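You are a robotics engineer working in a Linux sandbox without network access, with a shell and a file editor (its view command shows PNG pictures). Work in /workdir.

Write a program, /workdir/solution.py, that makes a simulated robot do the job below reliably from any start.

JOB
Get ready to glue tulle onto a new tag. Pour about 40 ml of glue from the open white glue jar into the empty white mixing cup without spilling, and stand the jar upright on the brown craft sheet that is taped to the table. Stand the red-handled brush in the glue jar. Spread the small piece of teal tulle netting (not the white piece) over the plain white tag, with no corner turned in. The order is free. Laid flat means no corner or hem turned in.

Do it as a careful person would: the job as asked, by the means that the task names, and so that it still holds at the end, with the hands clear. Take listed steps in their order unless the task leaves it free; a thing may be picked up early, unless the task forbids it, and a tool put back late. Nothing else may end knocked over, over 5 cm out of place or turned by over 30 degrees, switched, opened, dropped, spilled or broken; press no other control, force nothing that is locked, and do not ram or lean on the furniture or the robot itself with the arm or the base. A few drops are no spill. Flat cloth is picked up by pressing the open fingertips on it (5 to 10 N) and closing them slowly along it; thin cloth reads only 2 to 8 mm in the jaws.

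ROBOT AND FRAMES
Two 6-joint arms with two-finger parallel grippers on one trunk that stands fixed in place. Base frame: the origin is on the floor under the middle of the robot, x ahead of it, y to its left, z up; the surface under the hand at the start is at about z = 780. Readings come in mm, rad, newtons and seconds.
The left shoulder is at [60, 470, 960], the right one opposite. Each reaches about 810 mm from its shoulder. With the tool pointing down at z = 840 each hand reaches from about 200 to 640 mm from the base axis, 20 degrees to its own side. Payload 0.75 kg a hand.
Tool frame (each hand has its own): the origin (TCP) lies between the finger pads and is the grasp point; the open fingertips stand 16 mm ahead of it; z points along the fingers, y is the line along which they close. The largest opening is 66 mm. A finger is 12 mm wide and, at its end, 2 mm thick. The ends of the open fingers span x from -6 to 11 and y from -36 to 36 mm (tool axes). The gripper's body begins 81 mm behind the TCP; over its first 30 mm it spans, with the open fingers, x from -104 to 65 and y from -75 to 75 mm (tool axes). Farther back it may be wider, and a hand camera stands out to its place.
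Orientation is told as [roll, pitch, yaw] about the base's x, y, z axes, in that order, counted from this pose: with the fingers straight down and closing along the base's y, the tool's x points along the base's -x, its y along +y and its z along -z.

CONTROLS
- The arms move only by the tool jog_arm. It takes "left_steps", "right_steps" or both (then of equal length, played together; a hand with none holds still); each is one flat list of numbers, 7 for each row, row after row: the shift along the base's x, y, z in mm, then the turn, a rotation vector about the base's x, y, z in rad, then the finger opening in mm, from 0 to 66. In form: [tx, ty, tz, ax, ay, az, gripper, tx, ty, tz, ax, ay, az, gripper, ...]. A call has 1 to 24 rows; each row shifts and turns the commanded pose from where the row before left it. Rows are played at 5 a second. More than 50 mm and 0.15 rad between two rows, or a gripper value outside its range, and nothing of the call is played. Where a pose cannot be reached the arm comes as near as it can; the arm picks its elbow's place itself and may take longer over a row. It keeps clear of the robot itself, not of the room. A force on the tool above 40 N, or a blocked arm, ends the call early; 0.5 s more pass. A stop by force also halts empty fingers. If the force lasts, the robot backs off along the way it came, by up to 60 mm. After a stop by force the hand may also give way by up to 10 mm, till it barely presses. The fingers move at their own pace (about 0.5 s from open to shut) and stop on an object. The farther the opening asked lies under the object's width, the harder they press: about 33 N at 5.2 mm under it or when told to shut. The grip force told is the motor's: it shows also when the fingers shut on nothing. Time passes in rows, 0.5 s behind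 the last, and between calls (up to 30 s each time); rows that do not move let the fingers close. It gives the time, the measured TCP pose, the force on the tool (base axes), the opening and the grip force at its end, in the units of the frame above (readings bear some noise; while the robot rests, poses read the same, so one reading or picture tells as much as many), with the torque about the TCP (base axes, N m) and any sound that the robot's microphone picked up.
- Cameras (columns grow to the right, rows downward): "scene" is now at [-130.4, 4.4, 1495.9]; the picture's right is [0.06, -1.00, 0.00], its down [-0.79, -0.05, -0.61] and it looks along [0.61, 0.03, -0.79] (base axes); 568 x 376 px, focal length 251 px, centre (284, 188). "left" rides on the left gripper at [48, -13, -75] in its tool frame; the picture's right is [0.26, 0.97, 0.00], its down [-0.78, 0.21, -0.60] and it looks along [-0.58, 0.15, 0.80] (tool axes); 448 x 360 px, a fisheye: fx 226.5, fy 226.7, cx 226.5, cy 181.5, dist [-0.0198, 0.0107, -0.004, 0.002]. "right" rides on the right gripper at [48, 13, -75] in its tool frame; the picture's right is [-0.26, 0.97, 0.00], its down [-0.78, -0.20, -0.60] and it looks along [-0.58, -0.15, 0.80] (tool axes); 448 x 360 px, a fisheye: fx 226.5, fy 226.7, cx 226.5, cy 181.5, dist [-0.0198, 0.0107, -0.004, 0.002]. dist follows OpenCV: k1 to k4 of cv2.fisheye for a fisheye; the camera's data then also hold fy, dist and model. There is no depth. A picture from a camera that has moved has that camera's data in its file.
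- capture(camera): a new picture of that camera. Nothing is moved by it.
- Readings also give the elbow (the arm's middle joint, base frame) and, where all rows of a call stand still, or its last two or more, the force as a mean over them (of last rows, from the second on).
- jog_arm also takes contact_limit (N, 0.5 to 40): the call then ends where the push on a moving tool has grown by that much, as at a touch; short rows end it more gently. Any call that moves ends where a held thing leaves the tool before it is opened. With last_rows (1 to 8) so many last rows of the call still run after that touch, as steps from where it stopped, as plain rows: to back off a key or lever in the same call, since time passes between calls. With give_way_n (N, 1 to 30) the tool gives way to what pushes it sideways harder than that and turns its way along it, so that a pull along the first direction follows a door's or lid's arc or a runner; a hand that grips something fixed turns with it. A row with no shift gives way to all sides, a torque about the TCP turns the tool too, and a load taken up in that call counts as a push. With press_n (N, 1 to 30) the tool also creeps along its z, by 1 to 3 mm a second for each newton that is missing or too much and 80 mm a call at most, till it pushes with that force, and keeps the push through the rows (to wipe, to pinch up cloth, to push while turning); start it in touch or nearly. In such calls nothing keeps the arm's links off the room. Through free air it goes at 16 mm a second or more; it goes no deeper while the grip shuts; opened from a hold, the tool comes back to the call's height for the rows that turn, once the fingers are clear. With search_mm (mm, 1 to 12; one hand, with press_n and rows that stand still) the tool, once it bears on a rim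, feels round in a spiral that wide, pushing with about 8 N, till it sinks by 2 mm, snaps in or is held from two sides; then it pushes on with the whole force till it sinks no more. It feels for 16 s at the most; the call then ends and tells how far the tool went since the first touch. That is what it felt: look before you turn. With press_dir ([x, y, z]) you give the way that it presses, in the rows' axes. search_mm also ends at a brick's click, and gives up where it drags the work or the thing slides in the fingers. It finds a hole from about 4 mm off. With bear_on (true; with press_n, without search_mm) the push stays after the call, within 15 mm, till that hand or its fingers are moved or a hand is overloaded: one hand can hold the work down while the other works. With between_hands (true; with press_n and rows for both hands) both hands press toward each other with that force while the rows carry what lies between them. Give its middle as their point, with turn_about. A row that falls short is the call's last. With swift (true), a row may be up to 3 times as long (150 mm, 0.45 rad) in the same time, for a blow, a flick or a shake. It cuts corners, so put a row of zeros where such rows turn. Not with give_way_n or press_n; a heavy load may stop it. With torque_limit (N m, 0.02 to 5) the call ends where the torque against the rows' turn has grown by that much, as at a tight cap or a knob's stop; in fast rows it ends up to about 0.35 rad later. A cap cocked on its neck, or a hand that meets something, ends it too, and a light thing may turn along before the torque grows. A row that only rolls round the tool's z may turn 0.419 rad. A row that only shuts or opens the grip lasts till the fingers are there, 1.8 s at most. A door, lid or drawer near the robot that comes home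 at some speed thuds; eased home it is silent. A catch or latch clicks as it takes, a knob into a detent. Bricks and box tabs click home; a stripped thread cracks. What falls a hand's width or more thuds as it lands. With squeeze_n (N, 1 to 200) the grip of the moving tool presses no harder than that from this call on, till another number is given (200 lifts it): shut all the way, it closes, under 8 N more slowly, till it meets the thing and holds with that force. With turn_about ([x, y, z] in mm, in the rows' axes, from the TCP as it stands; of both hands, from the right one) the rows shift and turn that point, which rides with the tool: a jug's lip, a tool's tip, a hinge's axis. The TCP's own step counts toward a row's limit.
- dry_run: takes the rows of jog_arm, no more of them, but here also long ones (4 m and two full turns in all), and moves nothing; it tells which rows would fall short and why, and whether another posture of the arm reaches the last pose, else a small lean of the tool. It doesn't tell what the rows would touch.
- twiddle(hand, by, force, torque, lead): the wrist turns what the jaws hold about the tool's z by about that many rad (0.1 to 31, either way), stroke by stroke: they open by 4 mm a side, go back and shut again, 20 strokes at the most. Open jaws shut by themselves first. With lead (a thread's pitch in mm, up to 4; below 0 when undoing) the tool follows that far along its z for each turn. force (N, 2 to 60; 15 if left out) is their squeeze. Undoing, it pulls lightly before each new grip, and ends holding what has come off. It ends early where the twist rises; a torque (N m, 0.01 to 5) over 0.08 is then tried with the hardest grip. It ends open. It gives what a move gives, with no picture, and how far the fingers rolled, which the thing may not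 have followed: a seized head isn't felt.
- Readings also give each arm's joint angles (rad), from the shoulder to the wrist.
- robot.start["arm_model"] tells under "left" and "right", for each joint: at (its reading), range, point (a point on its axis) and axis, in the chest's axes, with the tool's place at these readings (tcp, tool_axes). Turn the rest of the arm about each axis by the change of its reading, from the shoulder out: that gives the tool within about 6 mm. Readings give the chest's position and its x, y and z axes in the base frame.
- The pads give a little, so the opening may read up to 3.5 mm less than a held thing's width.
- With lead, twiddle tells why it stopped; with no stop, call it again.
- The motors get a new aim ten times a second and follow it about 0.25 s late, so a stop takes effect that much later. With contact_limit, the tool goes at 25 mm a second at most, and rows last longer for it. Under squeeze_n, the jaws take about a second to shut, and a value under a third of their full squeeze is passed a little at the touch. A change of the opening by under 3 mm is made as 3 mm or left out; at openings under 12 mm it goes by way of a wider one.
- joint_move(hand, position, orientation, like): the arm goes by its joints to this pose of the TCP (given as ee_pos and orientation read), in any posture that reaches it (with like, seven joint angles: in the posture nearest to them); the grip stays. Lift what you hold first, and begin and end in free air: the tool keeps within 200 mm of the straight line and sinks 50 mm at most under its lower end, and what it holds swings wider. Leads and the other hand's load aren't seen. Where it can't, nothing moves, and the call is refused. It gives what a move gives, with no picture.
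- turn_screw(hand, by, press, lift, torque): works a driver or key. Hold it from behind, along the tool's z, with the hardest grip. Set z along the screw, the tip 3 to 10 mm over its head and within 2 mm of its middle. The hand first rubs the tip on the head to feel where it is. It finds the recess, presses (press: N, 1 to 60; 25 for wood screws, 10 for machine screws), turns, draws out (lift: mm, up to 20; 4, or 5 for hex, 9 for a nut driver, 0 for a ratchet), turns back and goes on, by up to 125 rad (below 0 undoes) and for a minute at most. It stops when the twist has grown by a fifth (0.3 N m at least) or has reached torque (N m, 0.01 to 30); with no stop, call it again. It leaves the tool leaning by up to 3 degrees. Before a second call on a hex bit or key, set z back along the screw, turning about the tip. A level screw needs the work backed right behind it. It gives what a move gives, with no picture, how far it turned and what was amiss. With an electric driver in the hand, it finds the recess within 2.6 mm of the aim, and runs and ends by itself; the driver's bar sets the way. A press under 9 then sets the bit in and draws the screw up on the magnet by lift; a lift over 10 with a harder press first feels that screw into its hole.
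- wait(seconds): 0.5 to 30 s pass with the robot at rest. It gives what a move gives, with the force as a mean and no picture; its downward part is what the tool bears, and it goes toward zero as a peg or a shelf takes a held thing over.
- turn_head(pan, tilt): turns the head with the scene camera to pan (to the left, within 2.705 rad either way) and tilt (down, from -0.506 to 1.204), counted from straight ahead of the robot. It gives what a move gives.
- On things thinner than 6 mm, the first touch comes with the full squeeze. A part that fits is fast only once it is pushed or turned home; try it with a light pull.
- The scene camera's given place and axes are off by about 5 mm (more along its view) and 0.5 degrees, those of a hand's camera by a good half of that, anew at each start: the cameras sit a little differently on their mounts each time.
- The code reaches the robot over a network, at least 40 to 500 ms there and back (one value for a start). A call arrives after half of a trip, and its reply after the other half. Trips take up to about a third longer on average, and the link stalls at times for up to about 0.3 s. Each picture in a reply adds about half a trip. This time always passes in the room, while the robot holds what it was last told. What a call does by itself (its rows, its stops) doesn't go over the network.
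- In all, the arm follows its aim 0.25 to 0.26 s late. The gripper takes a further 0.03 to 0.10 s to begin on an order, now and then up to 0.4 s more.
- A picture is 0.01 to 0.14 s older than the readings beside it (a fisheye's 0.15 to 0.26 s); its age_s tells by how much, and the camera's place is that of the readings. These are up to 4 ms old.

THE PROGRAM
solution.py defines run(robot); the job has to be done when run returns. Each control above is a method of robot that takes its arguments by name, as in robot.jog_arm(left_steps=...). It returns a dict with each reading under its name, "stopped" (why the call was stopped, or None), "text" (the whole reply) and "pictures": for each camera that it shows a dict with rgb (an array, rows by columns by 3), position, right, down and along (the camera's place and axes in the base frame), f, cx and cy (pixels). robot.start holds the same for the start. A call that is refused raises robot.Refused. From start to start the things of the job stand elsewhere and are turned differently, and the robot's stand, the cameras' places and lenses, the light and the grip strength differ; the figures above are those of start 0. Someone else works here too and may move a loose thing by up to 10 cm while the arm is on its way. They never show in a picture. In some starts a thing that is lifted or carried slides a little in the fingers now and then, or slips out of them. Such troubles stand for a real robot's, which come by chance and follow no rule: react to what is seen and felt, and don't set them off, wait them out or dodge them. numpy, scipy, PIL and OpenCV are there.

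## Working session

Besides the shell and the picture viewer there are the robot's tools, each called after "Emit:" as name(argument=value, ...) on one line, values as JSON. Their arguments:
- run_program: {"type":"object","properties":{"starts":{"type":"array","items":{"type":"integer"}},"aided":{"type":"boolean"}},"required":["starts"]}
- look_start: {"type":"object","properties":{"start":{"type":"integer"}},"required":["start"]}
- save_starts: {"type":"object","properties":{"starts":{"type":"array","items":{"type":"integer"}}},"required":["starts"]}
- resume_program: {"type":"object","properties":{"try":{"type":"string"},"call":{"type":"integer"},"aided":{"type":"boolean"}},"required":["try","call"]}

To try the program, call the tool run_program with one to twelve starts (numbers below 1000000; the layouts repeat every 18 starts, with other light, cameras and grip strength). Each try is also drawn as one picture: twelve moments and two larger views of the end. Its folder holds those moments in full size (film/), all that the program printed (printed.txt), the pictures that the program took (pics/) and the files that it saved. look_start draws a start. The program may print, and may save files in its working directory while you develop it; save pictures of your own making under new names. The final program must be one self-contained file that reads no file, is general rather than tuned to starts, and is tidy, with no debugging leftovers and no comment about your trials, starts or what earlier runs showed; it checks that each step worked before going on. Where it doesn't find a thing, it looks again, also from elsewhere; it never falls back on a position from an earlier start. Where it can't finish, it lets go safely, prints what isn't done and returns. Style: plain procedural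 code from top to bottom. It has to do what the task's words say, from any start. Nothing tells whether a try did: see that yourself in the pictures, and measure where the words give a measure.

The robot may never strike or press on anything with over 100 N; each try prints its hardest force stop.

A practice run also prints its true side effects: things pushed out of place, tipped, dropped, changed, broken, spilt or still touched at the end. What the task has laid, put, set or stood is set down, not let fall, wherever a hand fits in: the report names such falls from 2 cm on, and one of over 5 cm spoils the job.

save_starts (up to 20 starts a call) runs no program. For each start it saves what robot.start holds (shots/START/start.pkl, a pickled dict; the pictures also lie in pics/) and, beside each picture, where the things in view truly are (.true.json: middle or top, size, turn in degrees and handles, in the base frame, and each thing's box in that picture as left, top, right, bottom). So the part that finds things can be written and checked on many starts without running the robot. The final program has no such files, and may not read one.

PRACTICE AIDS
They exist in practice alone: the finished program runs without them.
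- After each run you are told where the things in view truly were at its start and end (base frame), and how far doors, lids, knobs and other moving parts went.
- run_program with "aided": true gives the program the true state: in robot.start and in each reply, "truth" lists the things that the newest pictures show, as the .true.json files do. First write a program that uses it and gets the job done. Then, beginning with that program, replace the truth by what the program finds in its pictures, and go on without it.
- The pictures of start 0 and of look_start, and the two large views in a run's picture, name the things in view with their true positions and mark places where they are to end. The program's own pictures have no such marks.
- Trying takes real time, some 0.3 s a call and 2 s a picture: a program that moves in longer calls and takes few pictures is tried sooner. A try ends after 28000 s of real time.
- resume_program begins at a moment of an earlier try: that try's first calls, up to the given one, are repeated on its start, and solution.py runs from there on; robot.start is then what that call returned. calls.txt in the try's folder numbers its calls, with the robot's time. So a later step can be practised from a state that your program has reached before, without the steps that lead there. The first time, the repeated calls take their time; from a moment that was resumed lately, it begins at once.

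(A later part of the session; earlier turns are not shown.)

Emit:
run_program(starts=[1,6,7,10,13,14,3,2,11,12], aided=true)

```text
start 1: the program crashed; ended at 7 s after 3 calls; force stops 0; side effects: none; picture: runs/009_start1/film.png
truly, at the start (base frame, mm): glue jar middle [459.0, 446.0, 822.0], turned -43.0 degrees; mixing cup middle [308.0, 271.0, 805.0], turned -146.0 degrees; craft sheet top [690.0, 70.0, 780.0], turned -90.0 degrees; glue brush middle [288.0, -55.0, 785.0], turned -90.0 degrees; tulle piece middle [440.0, -51.0, 783.0], its own corners [[400.0, -20.0, 780.0], [411.0, -92.0, 781.0], [480.0, -84.0, 781.0], [468.0, -9.0, 782.0]], 99% lying open; white chipboard tag top [448.0, 129.0, 781.0], turned -145.0 degrees; white chipboard tag middle [448.0, 129.0, 781.0], turned -145.0 degrees
truly, at the end (base frame, mm): glue jar middle [459.0, 446.0, 822.0], turned -43.0 degrees; mixing cup middle [308.0, 271.0, 805.0], turned -146.0 degrees; craft sheet top [690.0, 70.0, 780.0], turned -90.0 degrees; glue brush middle [288.0, -55.0, 785.0], turned -90.0 degrees; tulle piece middle [440.0, -51.0, 783.0], its own corners [[400.0, -20.0, 780.0], [411.0, -92.0, 781.0], [480.0, -84.0, 781.0], [468.0, -9.0, 782.0]], 99% lying open; white chipboard tag top [448.0, 129.0, 781.0], turned -145.0 degrees; heat tool switch middle [602.0, -490.0, 834.0], slid to 0.0 (shut 0.0, open 10.0); heat tool middle [597.0, -479.0, 805.0], turned -65.0 degrees
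truly, parts that move: heat tool switch slides from 0 (shut) to 10 (open) mm: 0 at the start, 0 to 0 on the way, 0 at the end
Traceback (most recent call last):
  File "solution.py", line 326, in run
    trial(robot)
    ~~~~~^^^^^^^
  File "solution.py", line 346, in trial
    c = np.array(tul()['centre']); c[2] = 781; tag = np.array(truth('white chipboard tag')['centre']) if h == 'left' else c + [-30, -60, 0]
                                                              ~~~~~~~~~~~~~~~~~~~~~~~~~~~~^^^^^^^^^^
TypeError: 'NoneType' object is not subscriptable

start 6: the program ran to its end; ended at 70 s after 28 calls; force stops 0; side effects: none; picture: runs/009_start6/film.png
truly, at the start (base frame, mm): glue jar middle [405.0, 181.0, 822.0], turned -79.0 degrees; mixing cup middle [359.0, 297.0, 805.0], turned 107.0 degrees; craft sheet top [690.0, 70.0, 780.0], turned -90.0 degrees; glue brush middle [288.0, -55.0, 785.0], turned -90.0 degrees; tulle piece middle [440.0, -51.0, 783.0], its own corners [[400.0, -20.0, 780.0], [411.0, -92.0, 781.0], [480.0, -84.0, 781.0], [468.0, -9.0, 782.0]], 99% lying open; white chipboard tag top [377.0, 74.0, 781.0], turned -86.0 degrees; white chipboard tag middle [377.0, 74.0, 781.0], turned -86.0 degrees
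truly, at the end (base frame, mm): glue jar middle [405.0, 181.0, 822.0], turned -79.0 degrees; mixing cup middle [359.0, 297.0, 805.0], turned 107.0 degrees; craft sheet top [690.0, 70.0, 780.0], turned -90.0 degrees; glue brush middle [288.0, -55.0, 785.0], turned -90.0 degrees; tulle piece middle [358.0, 61.0, 790.0], its own corners [[327.0, 90.0, 802.0], [327.0, 39.0, 811.0], [385.0, 22.0, 782.0], [392.0, 98.0, 790.0]], 81% lying open; white chipboard tag top [377.0, 74.0, 781.0], turned -86.0 degrees; white chipboard tag middle [377.0, 74.0, 781.0], turned -86.0 degrees; decorated tag middle [685.0, 49.0, 792.0], turned -87.0 degrees; tulle piece middle [638.0, 291.0, 783.0], its own corners [[575.0, 336.0, 781.0], [578.0, 239.0, 781.0], [700.0, 238.0, 781.0], [697.0, 345.0, 782.0]], 92% lying open; paper towel middle [639.0, -199.0, 782.0], its own corners [[611.0, -116.0, 782.0], [561.0, -238.0, 781.0], [668.0, -282.0, 780.0], [718.0, -160.0, 781.0]], 100% lying open; heat tool middle [597.0, -479.0, 805.0], turned -65.0 degrees; brown chipboard tag middle [600.0, 430.0, 781.0], turned -87.0 degrees; glue jar lid middle [777.0, -75.0, 787.0], turned -90.0 degrees

start 7: the program ran to its end; ended at 54 s after 25 calls; force stops 0; side effects: none; picture: runs/009_start7/film.png
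truly, at the start (base frame, mm): glue jar middle [437.0, 342.0, 822.0], turned 111.0 degrees; mixing cup middle [314.0, 261.0, 805.0], turned -131.0 degrees; craft sheet top [690.0, 70.0, 780.0], turned -90.0 degrees; glue brush middle [288.0, -55.0, 785.0], turned -90.0 degrees; tulle piece middle [440.0, -51.0, 783.0], its own corners [[400.0, -20.0, 780.0], [411.0, -92.0, 781.0], [480.0, -84.0, 781.0], [468.0, -9.0, 782.0]], 99% lying open; white chipboard tag top [464.0, 196.0, 782.0], turned -22.0 degrees; white chipboard tag middle [464.0, 196.0, 781.0], turned -22.0 degrees; brown chipboard tag middle [600.0, 430.0, 781.0], turned -87.0 degrees; tulle piece middle [638.0, 291.0, 783.0], its own corners [[575.0, 336.0, 781.0], [578.0, 238.0, 781.0], [700.0, 238.0, 781.0], [697.0, 345.0, 782.0]], 92% lying open
truly, at the end (base frame, mm): glue jar middle [437.0, 342.0, 822.0], turned 111.0 degrees; mixing cup middle [314.0, 261.0, 805.0], turned -131.0 degrees; craft sheet top [690.0, 70.0, 780.0], turned -90.0 degrees; glue brush middle [288.0, -55.0, 785.0], turned -90.0 degrees; tulle piece middle [489.0, 208.0, 785.0], its own corners [[451.0, 242.0, 789.0], [458.0, 170.0, 782.0], [528.0, 175.0, 781.0], [519.0, 245.0, 785.0]], 93% lying open; white chipboard tag top [466.0, 195.0, 782.0], turned -23.0 degrees; white chipboard tag middle [466.0, 195.0, 781.0], turned -23.0 degrees; tulle piece middle [638.0, 291.0, 783.0], its own corners [[575.0, 336.0, 781.0], [578.0, 238.0, 781.0], [700.0, 238.0, 781.0], [697.0, 345.0, 782.0]], 92% lying open; decorated tag middle [685.0, 49.0, 792.0], turned -87.0 degrees; brown chipboard tag middle [600.0, 430.0, 781.0], turned -87.0 degrees; dream stamp middle [750.0, 435.0, 793.0], turned -84.0 degrees; heat tool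 middle [597.0, -479.0, 805.0], turned -65.0 degrees; glue jar lid middle [777.0, -75.0, 787.0], turned -90.0 degrees; paper towel middle [639.0, -199.0, 782.0], its own corners [[611.0, -116.0, 782.0], [561.0, -238.0, 781.0], [667.0, -282.0, 780.0], [718.0, -160.0, 781.0]], 100% lying open; grey chipboard tag middle [600.0, 630.0, 781.0], turned -88.0 degrees

start 10: the program ran to its end; ended at 51 s after 25 calls; force stops 0; side effects: none; picture: runs/009_start10/film.png
truly, at the start (base frame, mm): glue jar middle [419.0, 249.0, 822.0], turned 84.0 degrees; mixing cup middle [309.0, 356.0, 805.0], turned -153.0 degrees; craft sheet top [690.0, 70.0, 780.0], turned -90.0 degrees; glue brush middle [288.0, -55.0, 785.0], turned -90.0 degrees; tulle piece middle [440.0, -51.0, 783.0], its own corners [[400.0, -20.0, 780.0], [411.0, -92.0, 781.0], [480.0, -84.0, 781.0], [468.0, -9.0, 782.0]], 99% lying open; white chipboard tag top [433.0, 109.0, 781.0], turned 47.0 degrees; white chipboard tag middle [433.0, 109.0, 781.0], turned 47.0 degrees
truly, at the end (base frame, mm): glue jar middle [419.0, 249.0, 822.0], turned 84.0 degrees; mixing cup middle [309.0, 356.0, 805.0], turned -153.0 degrees; craft sheet top [690.0, 70.0, 780.0], turned -90.0 degrees; glue brush middle [288.0, -55.0, 785.0], turned -90.0 degrees; tulle piece middle [418.0, 91.0, 789.0], its own corners [[396.0, 111.0, 819.0], [382.0, 63.0, 785.0], [450.0, 54.0, 782.0], [443.0, 129.0, 794.0]], 75% lying open; white chipboard tag top [433.0, 109.0, 781.0], turned 47.0 degrees; white chipboard tag middle [433.0, 109.0, 781.0], turned 47.0 degrees; decorated tag middle [685.0, 49.0, 792.0], turned -87.0 degrees; tulle piece middle [638.0, 291.0, 783.0], its own corners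 [[575.0, 336.0, 781.0], [578.0, 238.0, 781.0], [700.0, 238.0, 781.0], [697.0, 345.0, 782.0]], 92% lying open; brown chipboard tag middle [600.0, 430.0, 781.0], turned -87.0 degrees; paper towel middle [639.0, -199.0, 782.0], its own corners [[611.0, -116.0, 782.0], [561.0, -238.0, 781.0], [667.0, -282.0, 780.0], [718.0, -160.0, 781.0]], 100% lying open; heat tool middle [597.0, -479.0, 805.0], turned -65.0 degrees; glue jar lid middle [777.0, -75.0, 787.0], turned -90.0 degrees

start 13: the program ran to its end; ended at 24 s after 13 calls; force stops 0; side effects: none; picture: runs/009_start13/film.png
truly, at the start (base frame, mm): glue jar middle [421.0, 244.0, 822.0], turned -7.0 degrees; mixing cup middle [284.0, 288.0, 805.0], turned 35.0 degrees; craft sheet top [690.0, 70.0, 780.0], turned -90.0 degrees; glue brush middle [288.0, -55.0, 785.0], turned -90.0 degrees; tulle piece middle [440.0, -51.0, 783.0], its own corners [[400.0, -20.0, 780.0], [411.0, -92.0, 781.0], [480.0, -84.0, 781.0], [468.0, -9.0, 782.0]], 99% lying open; white chipboard tag top [343.0, 151.0, 781.0], turned 95.0 degrees; heat tool switch middle [602.0, -490.0, 834.0], slid to 0.0 (shut 0.0, open 10.0); heat tool middle [597.0, -479.0, 805.0], turned -65.0 degrees; white chipboard tag middle [343.0, 151.0, 781.0], turned 95.0 degrees; sponge middle [715.0, -480.0, 796.0]; paper towel middle [639.0, -199.0, 782.0], its own corners [[611.0, -116.0, 782.0], [561.0, -238.0, 781.0], [668.0, -282.0, 780.0], [718.0, -160.0, 781.0]], 100% lying open
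truly, at the end (base frame, mm): glue jar middle [421.0, 244.0, 822.0], turned -7.0 degrees; mixing cup middle [284.0, 288.0, 805.0], turned 35.0 degrees; glue brush middle [288.0, -55.0, 785.0], turned -90.0 degrees; tulle piece middle [455.0, -54.0, 783.0], its own corners [[413.0, -27.0, 783.0], [428.0, -95.0, 782.0], [497.0, -84.0, 781.0], [481.0, -9.0, 783.0]], 99% lying open; white chipboard tag top [343.0, 151.0, 781.0], turned 95.0 degrees; white chipboard tag middle [343.0, 151.0, 781.0], turned 95.0 degrees; paper towel middle [639.0, -199.0, 782.0], its own corners [[611.0, -116.0, 782.0], [561.0, -238.0, 781.0], [668.0, -282.0, 780.0], [718.0, -160.0, 781.0]], 100% lying open; decorated tag middle [685.0, 49.0, 792.0], turned -87.0 degrees; glue jar lid middle [777.0, -75.0, 787.0], turned -90.0 degrees; heat tool middle [597.0, -479.0, 805.0], turned -65.0 degrees; tulle piece middle [638.0, 291.0, 783.0], its own corners [[575.0, 336.0, 781.0], [578.0, 239.0, 781.0], [700.0, 238.0, 781.0], [697.0, 345.0, 782.0]], 92% lying open
truly, parts that move: heat tool switch slides from 0 (shut) to 10 (open) mm: 0 at the start, 0 to 0 on the way, 0 at the end

start 14: the program ran to its end; ended at 25 s after 10 calls; force stops 0; side effects: none; picture: runs/009_start14/film.png
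truly, at the start (base frame, mm): glue jar middle [463.0, 307.0, 822.0], turned -150.0 degrees; mixing cup middle [425.0, 441.0, 805.0], turned 167.0 degrees; craft sheet top [690.0, 70.0, 780.0], turned -90.0 degrees; glue brush middle [288.0, -55.0, 785.0], turned -90.0 degrees; tulle piece middle [440.0, -51.0, 783.0], its own corners [[400.0, -20.0, 780.0], [411.0, -92.0, 781.0], [480.0, -84.0, 781.0], [468.0, -9.0, 782.0]], 99% lying open; white chipboard tag top [330.0, 206.0, 781.0], turned 110.0 degrees; white chipboard tag middle [330.0, 206.0, 781.0], turned 110.0 degrees; brown chipboard tag middle [600.0, 430.0, 781.0], turned -87.0 degrees
truly, at the end (base frame, mm): glue jar middle [463.0, 307.0, 822.0], turned -150.0 degrees; glue brush middle [288.0, -55.0, 785.0], turned -90.0 degrees; tulle piece middle [459.0, -60.0, 783.0], its own corners [[424.0, -23.0, 781.0], [423.0, -94.0, 781.0], [492.0, -100.0, 781.0], [494.0, -23.0, 784.0]], 100% lying open; white chipboard tag top [330.0, 206.0, 781.0], turned 110.0 degrees; paper towel middle [639.0, -199.0, 782.0], its own corners [[611.0, -116.0, 782.0], [561.0, -238.0, 781.0], [668.0, -282.0, 780.0], [718.0, -160.0, 781.0]], 100% lying open; decorated tag middle [685.0, 49.0, 792.0], turned -87.0 degrees; white chipboard tag middle [330.0, 206.0, 781.0], turned 110.0 degrees; glue jar lid middle [777.0, -75.0, 787.0], turned -90.0 degrees; heat tool middle [597.0, -479.0, 805.0], turned -65.0 degrees; tulle piece middle [638.0, 291.0, 783.0], its own corners [[575.0, 336.0, 781.0], [578.0, 239.0, 781.0], [700.0, 238.0, 781.0], [697.0, 345.0, 782.0]], 92% lying open

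start 3: the program ran to its end; ended at 53 s after 27 calls; force stops 0; side effects: none; picture: runs/009_start3/film.png
truly, at the start (base frame, mm): glue jar middle [483.0, 422.0, 822.0], turned -56.0 degrees; mixing cup middle [300.0, 343.0, 805.0], turned -153.0 degrees; craft sheet top [690.0, -30.0, 780.0], turned -90.0 degrees; glue brush middle [288.0, -155.0, 785.0], turned -90.0 degrees; tulle piece middle [440.0, -151.0, 783.0], its own corners [[400.0, -120.0, 780.0], [411.0, -192.0, 781.0], [480.0, -184.0, 781.0], [468.0, -109.0, 782.0]], 99% lying open; white chipboard tag top [353.0, 182.0, 781.0], turned 12.0 degrees; white chipboard tag middle [353.0, 182.0, 781.0], turned 12.0 degrees
truly, at the end (base frame, mm): glue jar middle [483.0, 422.0, 822.0], turned -56.0 degrees; mixing cup middle [300.0, 343.0, 805.0], turned -153.0 degrees; craft sheet top [690.0, -30.0, 780.0], turned -90.0 degrees; glue brush middle [288.0, -155.0, 785.0], turned -90.0 degrees; tulle piece middle [362.0, 188.0, 788.0], its own corners [[331.0, 222.0, 794.0], [325.0, 155.0, 782.0], [394.0, 150.0, 782.0], [385.0, 217.0, 813.0]], 87% lying open; white chipboard tag top [353.0, 182.0, 781.0], turned 12.0 degrees; white chipboard tag middle [353.0, 182.0, 781.0], turned 12.0 degrees; brown chipboard tag middle [600.0, 330.0, 781.0], turned -87.0 degrees; tulle piece middle [638.0, 191.0, 783.0], its own corners [[575.0, 236.0, 781.0], [578.0, 139.0, 781.0], [700.0, 138.0, 781.0], [697.0, 245.0, 782.0]], 92% lying open; heat tool middle [597.0, -579.0, 805.0], turned -65.0 degrees; decorated tag middle [685.0, -51.0, 792.0], turned -87.0 degrees; grey chipboard tag middle [600.0, 530.0, 781.0], turned -88.0 degrees; dream stamp middle [750.0, 335.0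, 793.0], turned -84.0 degrees

start 2: the program ran to its end; ended at 24 s after 11 calls; force stops 0; side effects: none; picture: runs/009_start2/film.png
truly, at the start (base frame, mm): glue jar middle [502.0, 291.0, 822.0], turned -167.0 degrees; mixing cup middle [491.0, 174.0, 805.0], turned 109.0 degrees; craft sheet top [740.0, 70.0, 780.0], turned -90.0 degrees; glue brush middle [338.0, -55.0, 785.0], turned -90.0 degrees; tulle piece middle [490.0, -51.0, 783.0], its own corners [[450.0, -20.0, 780.0], [461.0, -92.0, 781.0], [530.0, -84.0, 781.0], [518.0, -9.0, 782.0]], 99% lying open; white chipboard tag top [451.0, 74.0, 781.0], turned -76.0 degrees; white chipboard tag middle [451.0, 74.0, 781.0], turned -76.0 degrees; tulle piece middle [688.0, 291.0, 783.0], its own corners [[625.0, 336.0, 781.0], [628.0, 239.0, 781.0], [750.0, 238.0, 781.0], [747.0, 345.0, 782.0]], 92% lying open
truly, at the end (base frame, mm): glue jar middle [502.0, 291.0, 822.0], turned -167.0 degrees; mixing cup middle [491.0, 174.0, 805.0], turned 109.0 degrees; craft sheet top [740.0, 70.0, 780.0], turned -90.0 degrees; glue brush middle [338.0, -55.0, 785.0], turned -90.0 degrees; tulle piece middle [501.0, -43.0, 783.0], its own corners [[460.0, -14.0, 781.0], [473.0, -84.0, 780.0], [542.0, -75.0, 781.0], [528.0, 1.0, 783.0]], 99% lying open; white chipboard tag top [451.0, 74.0, 781.0], turned -76.0 degrees; white chipboard tag middle [451.0, 74.0, 781.0], turned -76.0 degrees; paper towel middle [689.0, -199.0, 782.0], its own corners [[661.0, -116.0, 782.0], [611.0, -238.0, 781.0], [718.0, -282.0, 780.0], [768.0, -160.0, 781.0]], 100% lying open; decorated tag middle [735.0, 49.0, 792.0], turned -87.0 degrees; glue jar lid middle [827.0, -75.0, 787.0], turned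 -90.0 degrees; tulle piece middle [688.0, 291.0, 783.0], its own corners [[625.0, 336.0, 781.0], [628.0, 239.0, 781.0], [750.0, 238.0, 781.0], [747.0, 345.0, 782.0]], 92% lying open; heat tool middle [647.0, -479.0, 805.0], turned -65.0 degrees

start 11: the program ran to its end; ended at 43 s after 24 calls; force stops 0; side effects: none; picture: runs/009_start11/film.png
truly, at the start (base frame, mm): glue jar middle [423.0, 470.0, 822.0], turned 128.0 degrees; mixing cup middle [271.0, 485.0, 805.0], turned -111.0 degrees; craft sheet top [690.0, -30.0, 780.0], turned -90.0 degrees; glue brush middle [288.0, -155.0, 785.0], turned -90.0 degrees; tulle piece middle [440.0, -151.0, 783.0], its own corners [[400.0, -120.0, 780.0], [411.0, -192.0, 781.0], [480.0, -184.0, 781.0], [468.0, -109.0, 782.0]], 99% lying open; white chipboard tag top [352.0, 313.0, 781.0], turned 139.0 degrees; heat tool switch middle [602.0, -590.0, 834.0], slid to 0.0 (shut 0.0, open 10.0); heat tool middle [597.0, -579.0, 805.0], turned -65.0 degrees; paper towel middle [639.0, -299.0, 782.0], its own corners [[611.0, -216.0, 782.0], [561.0, -338.0, 781.0], [668.0, -382.0, 780.0], [718.0, -260.0, 781.0]], 100% lying open; white chipboard tag middle [352.0, 313.0, 781.0], turned 139.0 degrees; sponge middle [715.0, -580.0, 796.0]
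truly, at the end (base frame, mm): glue jar middle [423.0, 470.0, 822.0], turned 128.0 degrees; mixing cup middle [271.0, 485.0, 805.0], turned -111.0 degrees; craft sheet top [690.0, -30.0, 780.0], turned -90.0 degrees; glue brush middle [288.0, -155.0, 785.0], turned -90.0 degrees; tulle piece middle [427.0, -209.0, 783.0], its own corners [[386.0, -179.0, 790.0], [400.0, -250.0, 783.0], [464.0, -243.0, 783.0], [454.0, -166.0, 782.0]], 94% lying open; white chipboard tag top [352.0, 313.0, 781.0], turned 139.0 degrees; paper towel middle [639.0, -299.0, 782.0], its own corners [[611.0, -216.0, 782.0], [561.0, -338.0, 781.0], [668.0, -382.0, 780.0], [718.0, -260.0, 781.0]], 100% lying open; white chipboard tag middle [352.0, 313.0, 781.0], turned 139.0 degrees; decorated tag middle [685.0, -51.0, 792.0], turned -87.0 degrees; glue jar lid middle [777.0, -175.0, 787.0], turned -90.0 degrees; grey chipboard tag middle [600.0, 530.0, 781.0], turned -88.0 degrees; heat tool middle [597.0, -579.0, 805.0], turned -65.0 degrees; brown chipboard tag middle [600.0, 330.0, 781.0], turned -87.0 degrees
truly, parts that move: heat tool switch slides from 0 (shut) to 10 (open) mm: 0 at the start, 0 to 0 on the way, 0 at the end

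start 12: the program ran to its end; ended at 48 s after 25 calls; force stops 0; side effects: none; picture: runs/009_start12/film.png
truly, at the start (base frame, mm): glue jar middle [388.0, 258.0, 822.0], turned 92.0 degrees; mixing cup middle [357.0, 429.0, 805.0], turned 167.0 degrees; craft sheet top [690.0, -30.0, 780.0], turned -90.0 degrees; glue brush middle [288.0, -155.0, 785.0], turned -90.0 degrees; tulle piece middle [440.0, -151.0, 783.0], its own corners [[400.0, -120.0, 780.0], [411.0, -192.0, 781.0], [480.0, -184.0, 781.0], [468.0, -109.0, 782.0]], 99% lying open; white chipboard tag top [353.0, 127.0, 781.0], turned -144.0 degrees; white chipboard tag middle [353.0, 127.0, 781.0], turned -144.0 degrees
truly, at the end (base frame, mm): glue jar middle [388.0, 258.0, 822.0], turned 92.0 degrees; mixing cup middle [357.0, 429.0, 805.0], turned 167.0 degrees; craft sheet top [690.0, -30.0, 780.0], turned -90.0 degrees; glue brush middle [288.0, -155.0, 785.0], turned -90.0 degrees; tulle piece middle [420.0, -214.0, 792.0], its own corners [[395.0, -179.0, 806.0], [384.0, -240.0, 793.0], [443.0, -251.0, 787.0], [454.0, -185.0, 809.0]], 70% lying open; white chipboard tag top [353.0, 127.0, 781.0], turned -144.0 degrees; paper towel middle [639.0, -299.0, 782.0], its own corners [[611.0, -216.0, 782.0], [561.0, -338.0, 781.0], [667.0, -382.0, 780.0], [718.0, -260.0, 781.0]], 100% lying open; decorated tag middle [685.0, -51.0, 792.0], turned -87.0 degrees; white chipboard tag middle [353.0, 127.0, 781.0], turned -144.0 degrees; glue jar lid middle [777.0, -175.0, 787.0], turned -90.0 degrees; grey chipboard tag middle [600.0, 530.0, 781.0], turned -88.0 degrees; heat tool middle [597.0, -579.0, 805.0], turned -65.0 degrees; brown chipboard tag middle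 [600.0, 330.0, 781.0], turned -87.0 degrees
```

```bash
cd /workdir; for r in $(ls -d runs/009*); do cut -c1-230 $r/dev.txt | sed 's/\.0//g'; done
```

```text
L 10 left lean 16 opening 44 6 r
 shut 13 w 5.4 [444. -55. 789.] cz [22, 9, 10, 20] top 23 open 0.51
 lift 5.8 [443. -55. 831.] cz [69, 30, 55, 37] top 70 open 0.56
 open [431. 107. 789.] cz [30, 4, 2, 10] top 30 open 0.79
 PLACED [431. 107. 789.] cz [30, 4, 2, 10] top 30 open 0.79
 SPREAD [418.  91. 789.] cz [39, 5, 2, 14] top 39 open 0.75 tag moved [0. 0. 0.]
L 11 right lean 0 opening 24 0 w
 shut 12 w 1.5 [ 440. -152.  786.] cz [4, 16, 3, 2] top 18 open 0.61
 lift 1.5 [ 441. -151.  832.] cz [55, 30, 44, 61] top 71 open 0.66
 open [ 409. -212.  785.] cz [15, 3, 3, 3] top 15 open 0.88
 PLACED [ 409. -212.  785.] cz [15, 3, 3, 3] top 15 open 0.88
 SPREAD [ 427. -209.  783.] cz [10, 3, 3, 2] top 11 open 0.94 tag moved 
L 12 right lean 0 opening 36 0 w
 shut 12 w 1.7 [ 443. -151.  791.] cz [26, 14, 7, 25] top 42 open 0.43
 lift 1.7 [ 443. -152.  836.] cz [73, 50, 41, 73] top 90 open 0.46
 open [ 405. -215.  791.] cz [18, 12, 3, 22] top 37 open 0.64
 PLACED [ 404. -214.  791.] cz [14, 14, 6, 20] top 35 open 0.67
 SPREAD [ 420. -214.  792.] cz [26, 13, 7, 29] top 38 open 0.7 tag moved 
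L 13 left lean 18 opening 30 0 w
 shut 17 w 0 [456. -55. 784.] cz [11, 0, 2, 9] top 11 open 0.96
 lift 0 [455. -54. 783.] cz [3, 2, 1, 3] top 12 open 0.99
L 14 left lean 18 opening 44 0 w
 shut 16 w 0 [459. -60. 783.] cz [3, 2, 1, 5] top 13 open 0.98
 lift 0 [459. -60. 783.] cz [1, 1, 1, 4] top 11 open 1
L 2 left lean 24 opening 36 0 r
 shut 14 w 0 [503. -46. 782.] cz [2, 0, 1, 3] top 9 open 1
 lift 0 [501. -43. 783.] cz [1, 0, 1, 3] top 8 open 0.99
L 3 left lean 40 opening 36 0 r
 shut 14 w 1.1 [ 434. -161.  785.] cz [14, 7, 1, 14] top 14 open 0.79
 lift 1.1 [ 434. -158.  831.] cz [62, 23, 50, 50] top 66 open 0.7
 open [343. 180. 786.] cz [11, 1, 2, 8] top 15 open 0.92
 PLACED [343. 180. 786.] cz [12, 1, 2, 8] top 15 open 0.91
 SPREAD [362. 188. 788.] cz [14, 2, 2, 33] top 33 open 0.87 tag moved [0. 0. 0.]
L 6 left lean 16 opening 44 0 r
 shut 13 w 1.6 [438. -56. 789.] cz [23, 1, 14, 5] top 25 open 0.5
 lift 1.6 [438. -55. 835.] cz [72, 42, 64, 29] top 73 open 0.48
 open [366.  69. 790.] cz [27, 3, 4, 5] top 28 open 0.76
 PLACED [366.  69. 790.] cz [25, 7, 6, 5] top 26 open 0.76
 SPREAD [358.  61. 790.] cz [22, 31, 2, 10] top 31 open 0.81 tag moved [0. 0. 0.]
L 7 left lean 16 opening 30 5 r
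 shut 11 w 5.2 [442. -54. 786.] cz [15, 0, 0, 25] top 25 open 0.71
 lift 5.2 [441. -52. 823.] cz [64, 20, 18, 50] top 66 open 0.65
 open [473. 199. 786.] cz [11, 2, 1, 9] top 19 open 0.89
 PLACED [473. 199. 786.] cz [11, 2, 1, 10] top 20 open 0.89
 SPREAD [489. 208. 785.] cz [9, 2, 1, 5] top 14 open 0.93 tag moved [ 2. -1.  0.]
```

```bash
cd /workdir && cat build.sh && wc -l src/* tools/* && cat src/00_head.py src/10_arm.py
```

```text
#!/bin/bash
cd /workdir; cat src/[0-8]*.py src/dev.py $1 > solution.py
   17 src/00_head.py
  161 src/10_arm.py
   48 src/20_cam.py
   77 src/30_rings.py
   35 src/dev.py
   54 tools/ba.py
   35 tools/base.py
   22 tools/e1.py
   22 tools/e2.py
   17 tools/e3.py
   37 tools/e4.py
   27 tools/e5.py
   28 tools/e6.py
   17 tools/e7.py
   27 tools/e8.py
   35 tools/fitmodel.py
   36 tools/geo.py
   35 tools/kin.py
   23 tools/lib.py
   11 tools/mont.py
   18 tools/plot.py
    7 tools/sheet.py
    7 tools/showlog.py
  796 total
"""Pour 40 ml of glue, stand the jar on the craft sheet with the brush in it, spread the tulle on the tag."""
import cv2
import numpy as np
from scipy.ndimage import gaussian_filter1d
from scipy.optimize import least_squares
from scipy.spatial.transform import Rotation

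TABLE = 780.0
CRUST_RADIUS = 24.0
UP = np.array([0.0, 0.0, 1.0])
STATE = {}


class Unfinished(Exception):
    """A step that can't be done; its text says why."""


# ---------------------------------------------------------------- arm geometry

SHOULDER = {'left': np.array([60.0, 470.0, 960.0]), 'right': np.array([60.0, -470.0, 960.0])}
JOINT_SIGN = {'left': np.array([-1, 1, 1, -1, 1, -1]), 'right': np.ones(6)}
UPPER_ARM, FOREARM, HAND = 305.9, 300.0, 199.8
ELBOW_OFFSET = np.arctan2(60.0, 300.0)
JOINT_LOW = np.array([-3.054, -1.815, 0.035, -3.054, -1.833, -3.054])
JOINT_HIGH = np.array([3.054, 1.222, 3.107, 3.054, 2.199, 3.054])
JOINT_LAG = np.array([0.002, 0.012, 0.007, 0.001, 0.003, 0.003])
FINGERS_DOWN = np.diag([-1.0, 1.0, -1.0])


def rx(a):
    return np.array([[1, 0, 0], [0, np.cos(a), -np.sin(a)], [0, np.sin(a), np.cos(a)]])


def ry(a):
    return np.array([[np.cos(a), 0, np.sin(a)], [0, 1, 0], [-np.sin(a), 0, np.cos(a)]])


def rz(a):
    return np.array([[np.cos(a), -np.sin(a), 0], [np.sin(a), np.cos(a), 0], [0, 0, 1]])


def turn(vector):
    return Rotation.from_rotvec(vector).as_matrix()


def turn_of(matrix):
    return Rotation.from_matrix(matrix).as_rotvec()


def unit(v):
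    return np.asarray(v, float) / np.linalg.norm(v)


def heading(angle):
    return np.array([np.cos(angle), np.sin(angle), 0.0])


def bearing(hand, point):
    """Direction of a point as seen from the shoulder."""
    return np.arctan2(point[1] - SHOULDER[hand][1], point[0] - SHOULDER[hand][0])


def attitude(azimuth, lean, roll=0.0):
    """Tool axes with the fingers leaning from the vertical toward an azimuth."""
    return rz(azimuth) @ ry(-lean) @ FINGERS_DOWN @ rz(roll)


def forward(hand, q):
    waist = rz(q[0])
    elbow = SHOULDER[hand] + UPPER_ARM * (waist @ ry(q[1] + ELBOW_OFFSET))[:, 2]
    forearm = waist @ ry(q[1] + q[2] - np.pi / 2)
    axes = forearm @ rx(q[3]) @ ry(q[4]) @ rx(q[5]) @ ry(np.pi / 2)
    return elbow + FOREARM * forearm[:, 0] + HAND * axes[:, 2], axes


def inverse(hand, position, axes, near=None):
    """Joint angles for a pose (the wrist posture nearest to `near`), or None out of reach."""
    wrist = position - HAND * axes[:, 2] - SHOULDER[hand]
    span = np.linalg.norm(wrist)
    if not 60 < span < UPPER_ARM + FOREARM - 1:
        return None
    waist = np.arctan2(wrist[1], wrist[0])
    shoulder = (np.arctan2(np.hypot(wrist[0], wrist[1]), wrist[2]) - ELBOW_OFFSET
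                - np.arccos((UPPER_ARM ** 2 + span ** 2 - FOREARM ** 2) / (2 * UPPER_ARM * span)))
    elbow = ELBOW_OFFSET + np.arccos((span ** 2 - UPPER_ARM ** 2 - FOREARM ** 2) / (2 * UPPER_ARM * FOREARM))
    w = (rz(waist) @ ry(shoulder + elbow - np.pi / 2)).T @ axes @ ry(-np.pi / 2)
    postures = [np.array([waist, shoulder, elbow, np.arctan2(s * w[1, 0], -s * w[2, 0]),
                          s * np.arccos(np.clip(w[0, 0], -1, 1)), np.arctan2(s * w[0, 1], s * w[0, 2])])
                for s in (1, -1)]
    return postures[0] if near is None else min(postures, key=lambda q: np.abs(q - near).sum())


def line(start, end, step=24.0, twist=0.09):
    """Poses along the straight way between two poses, without the first."""
    shift, rotation = end[0] - start[0], turn_of(end[1] @ start[1].T)
    count = max(1, int(np.ceil(max(np.linalg.norm(shift) / step, np.linalg.norm(rotation) / twist))))
    return [(start[0] + shift * f, turn(rotation * f) @ start[1]) for f in np.arange(1, count + 1) / count]


# ---------------------------------------------------------------- moving

def reading(name):
    return np.array(STATE['reply'][name], float)


def pose(hand):
    return reading(hand + '_ee_pos'), Rotation.from_euler('xyz', reading(hand + '_orientation')).as_matrix() @ FINGERS_DOWN


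def joints(hand):
    measured = np.delete(reading(hand + '_joint angles'), 2) * JOINT_SIGN[hand]
    exact = inverse(hand, *pose(hand), near=measured)
    return measured if exact is None or np.abs(exact - measured).max() > 0.03 else exact


def jog(robot, hand, rows, **options):
    """Play rows of shift and turn with the present grip; returns why they stopped, or None."""
    for first in range(0, len(rows), 24):
        steps = [float(v) for row in rows[first:first + 24] for v in (*row, STATE['grip'][hand])]
        STATE['reply'] = robot.jog_arm(**{hand + '_steps': steps}, **options)
        if STATE['reply']['stopped']:
            break
    return STATE['reply']['stopped']


def follow(robot, hand, poses, **options):
    """Go through poses, leading each joint by the lag that its friction causes."""
    q, lag = joints(hand), STATE['lag'][hand]
    last, turning, rows = forward(hand, q + lag), q, []
    for position, axes in poses:
        q = inverse(hand, position, axes, near=q)
        if q is None:
            raise Unfinished('a pose is out of reach')
        moving = np.abs(q - turning) > 0.002
        lag = np.where(moving, np.sign(q - turning) * JOINT_LAG, lag)
        turning = np.where(moving, q, turning)
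        for aim in line(last, forward(hand, q + lag), 48.0, 0.145):
            rows.append(np.r_[aim[0] - last[0], turn_of(aim[1] @ last[1].T)])
            last = aim
    STATE['lag'][hand] = lag
    return jog(robot, hand, rows, **options)


def move(robot, hand, position, axes, within=None, step=24.0, twist=0.09):
    """Go straight to a pose; with `within` (mm), correct until the readings are that near."""
    goal = np.array(position, float), axes
    stopped = follow(robot, hand, line(pose(hand), goal, step, twist))
    for _ in range(4 if within else 0):
        now = pose(hand)
        if stopped or (np.linalg.norm(now[0] - goal[0]) < within and np.linalg.norm(turn_of(now[1] @ axes.T)) < 0.02):
            break
        stopped = follow(robot, hand, line(now, goal))
    return stopped


def grip(robot, hand, width, rows=2, **options):
    STATE['grip'][hand] = width
    jog(robot, hand, [np.zeros(6)] * rows, **options)
    return float(reading(hand + '_gripper_width'))


def touch_down(robot, hand, position, axes, step=3.0):
    """Go down to a pose that may lie under a surface; the soft joints take up the rest, which is returned (mm)."""
    follow(robot, hand, line(pose(hand), (position, axes), step) + [(position, axes)])
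    q = joints(hand)
    short = pose(hand)[0][2] - position[2]
    if short > 3:
        STATE['lag'][hand] = STATE['lag'][hand] + inverse(hand, position, axes, near=q) - q
    return short


def work_fingers(robot, hand, widths):
    """Take the fingers through these openings, one in each row, with the arm still."""
    STATE['grip'][hand] = widths[-1]
    STATE['reply'] = robot.jog_arm(**{hand + '_steps': [float(v) for w in widths for v in (0, 0, 0, 0, 0, 0, w)]})
    return float(reading(hand + '_gripper_width'))
```

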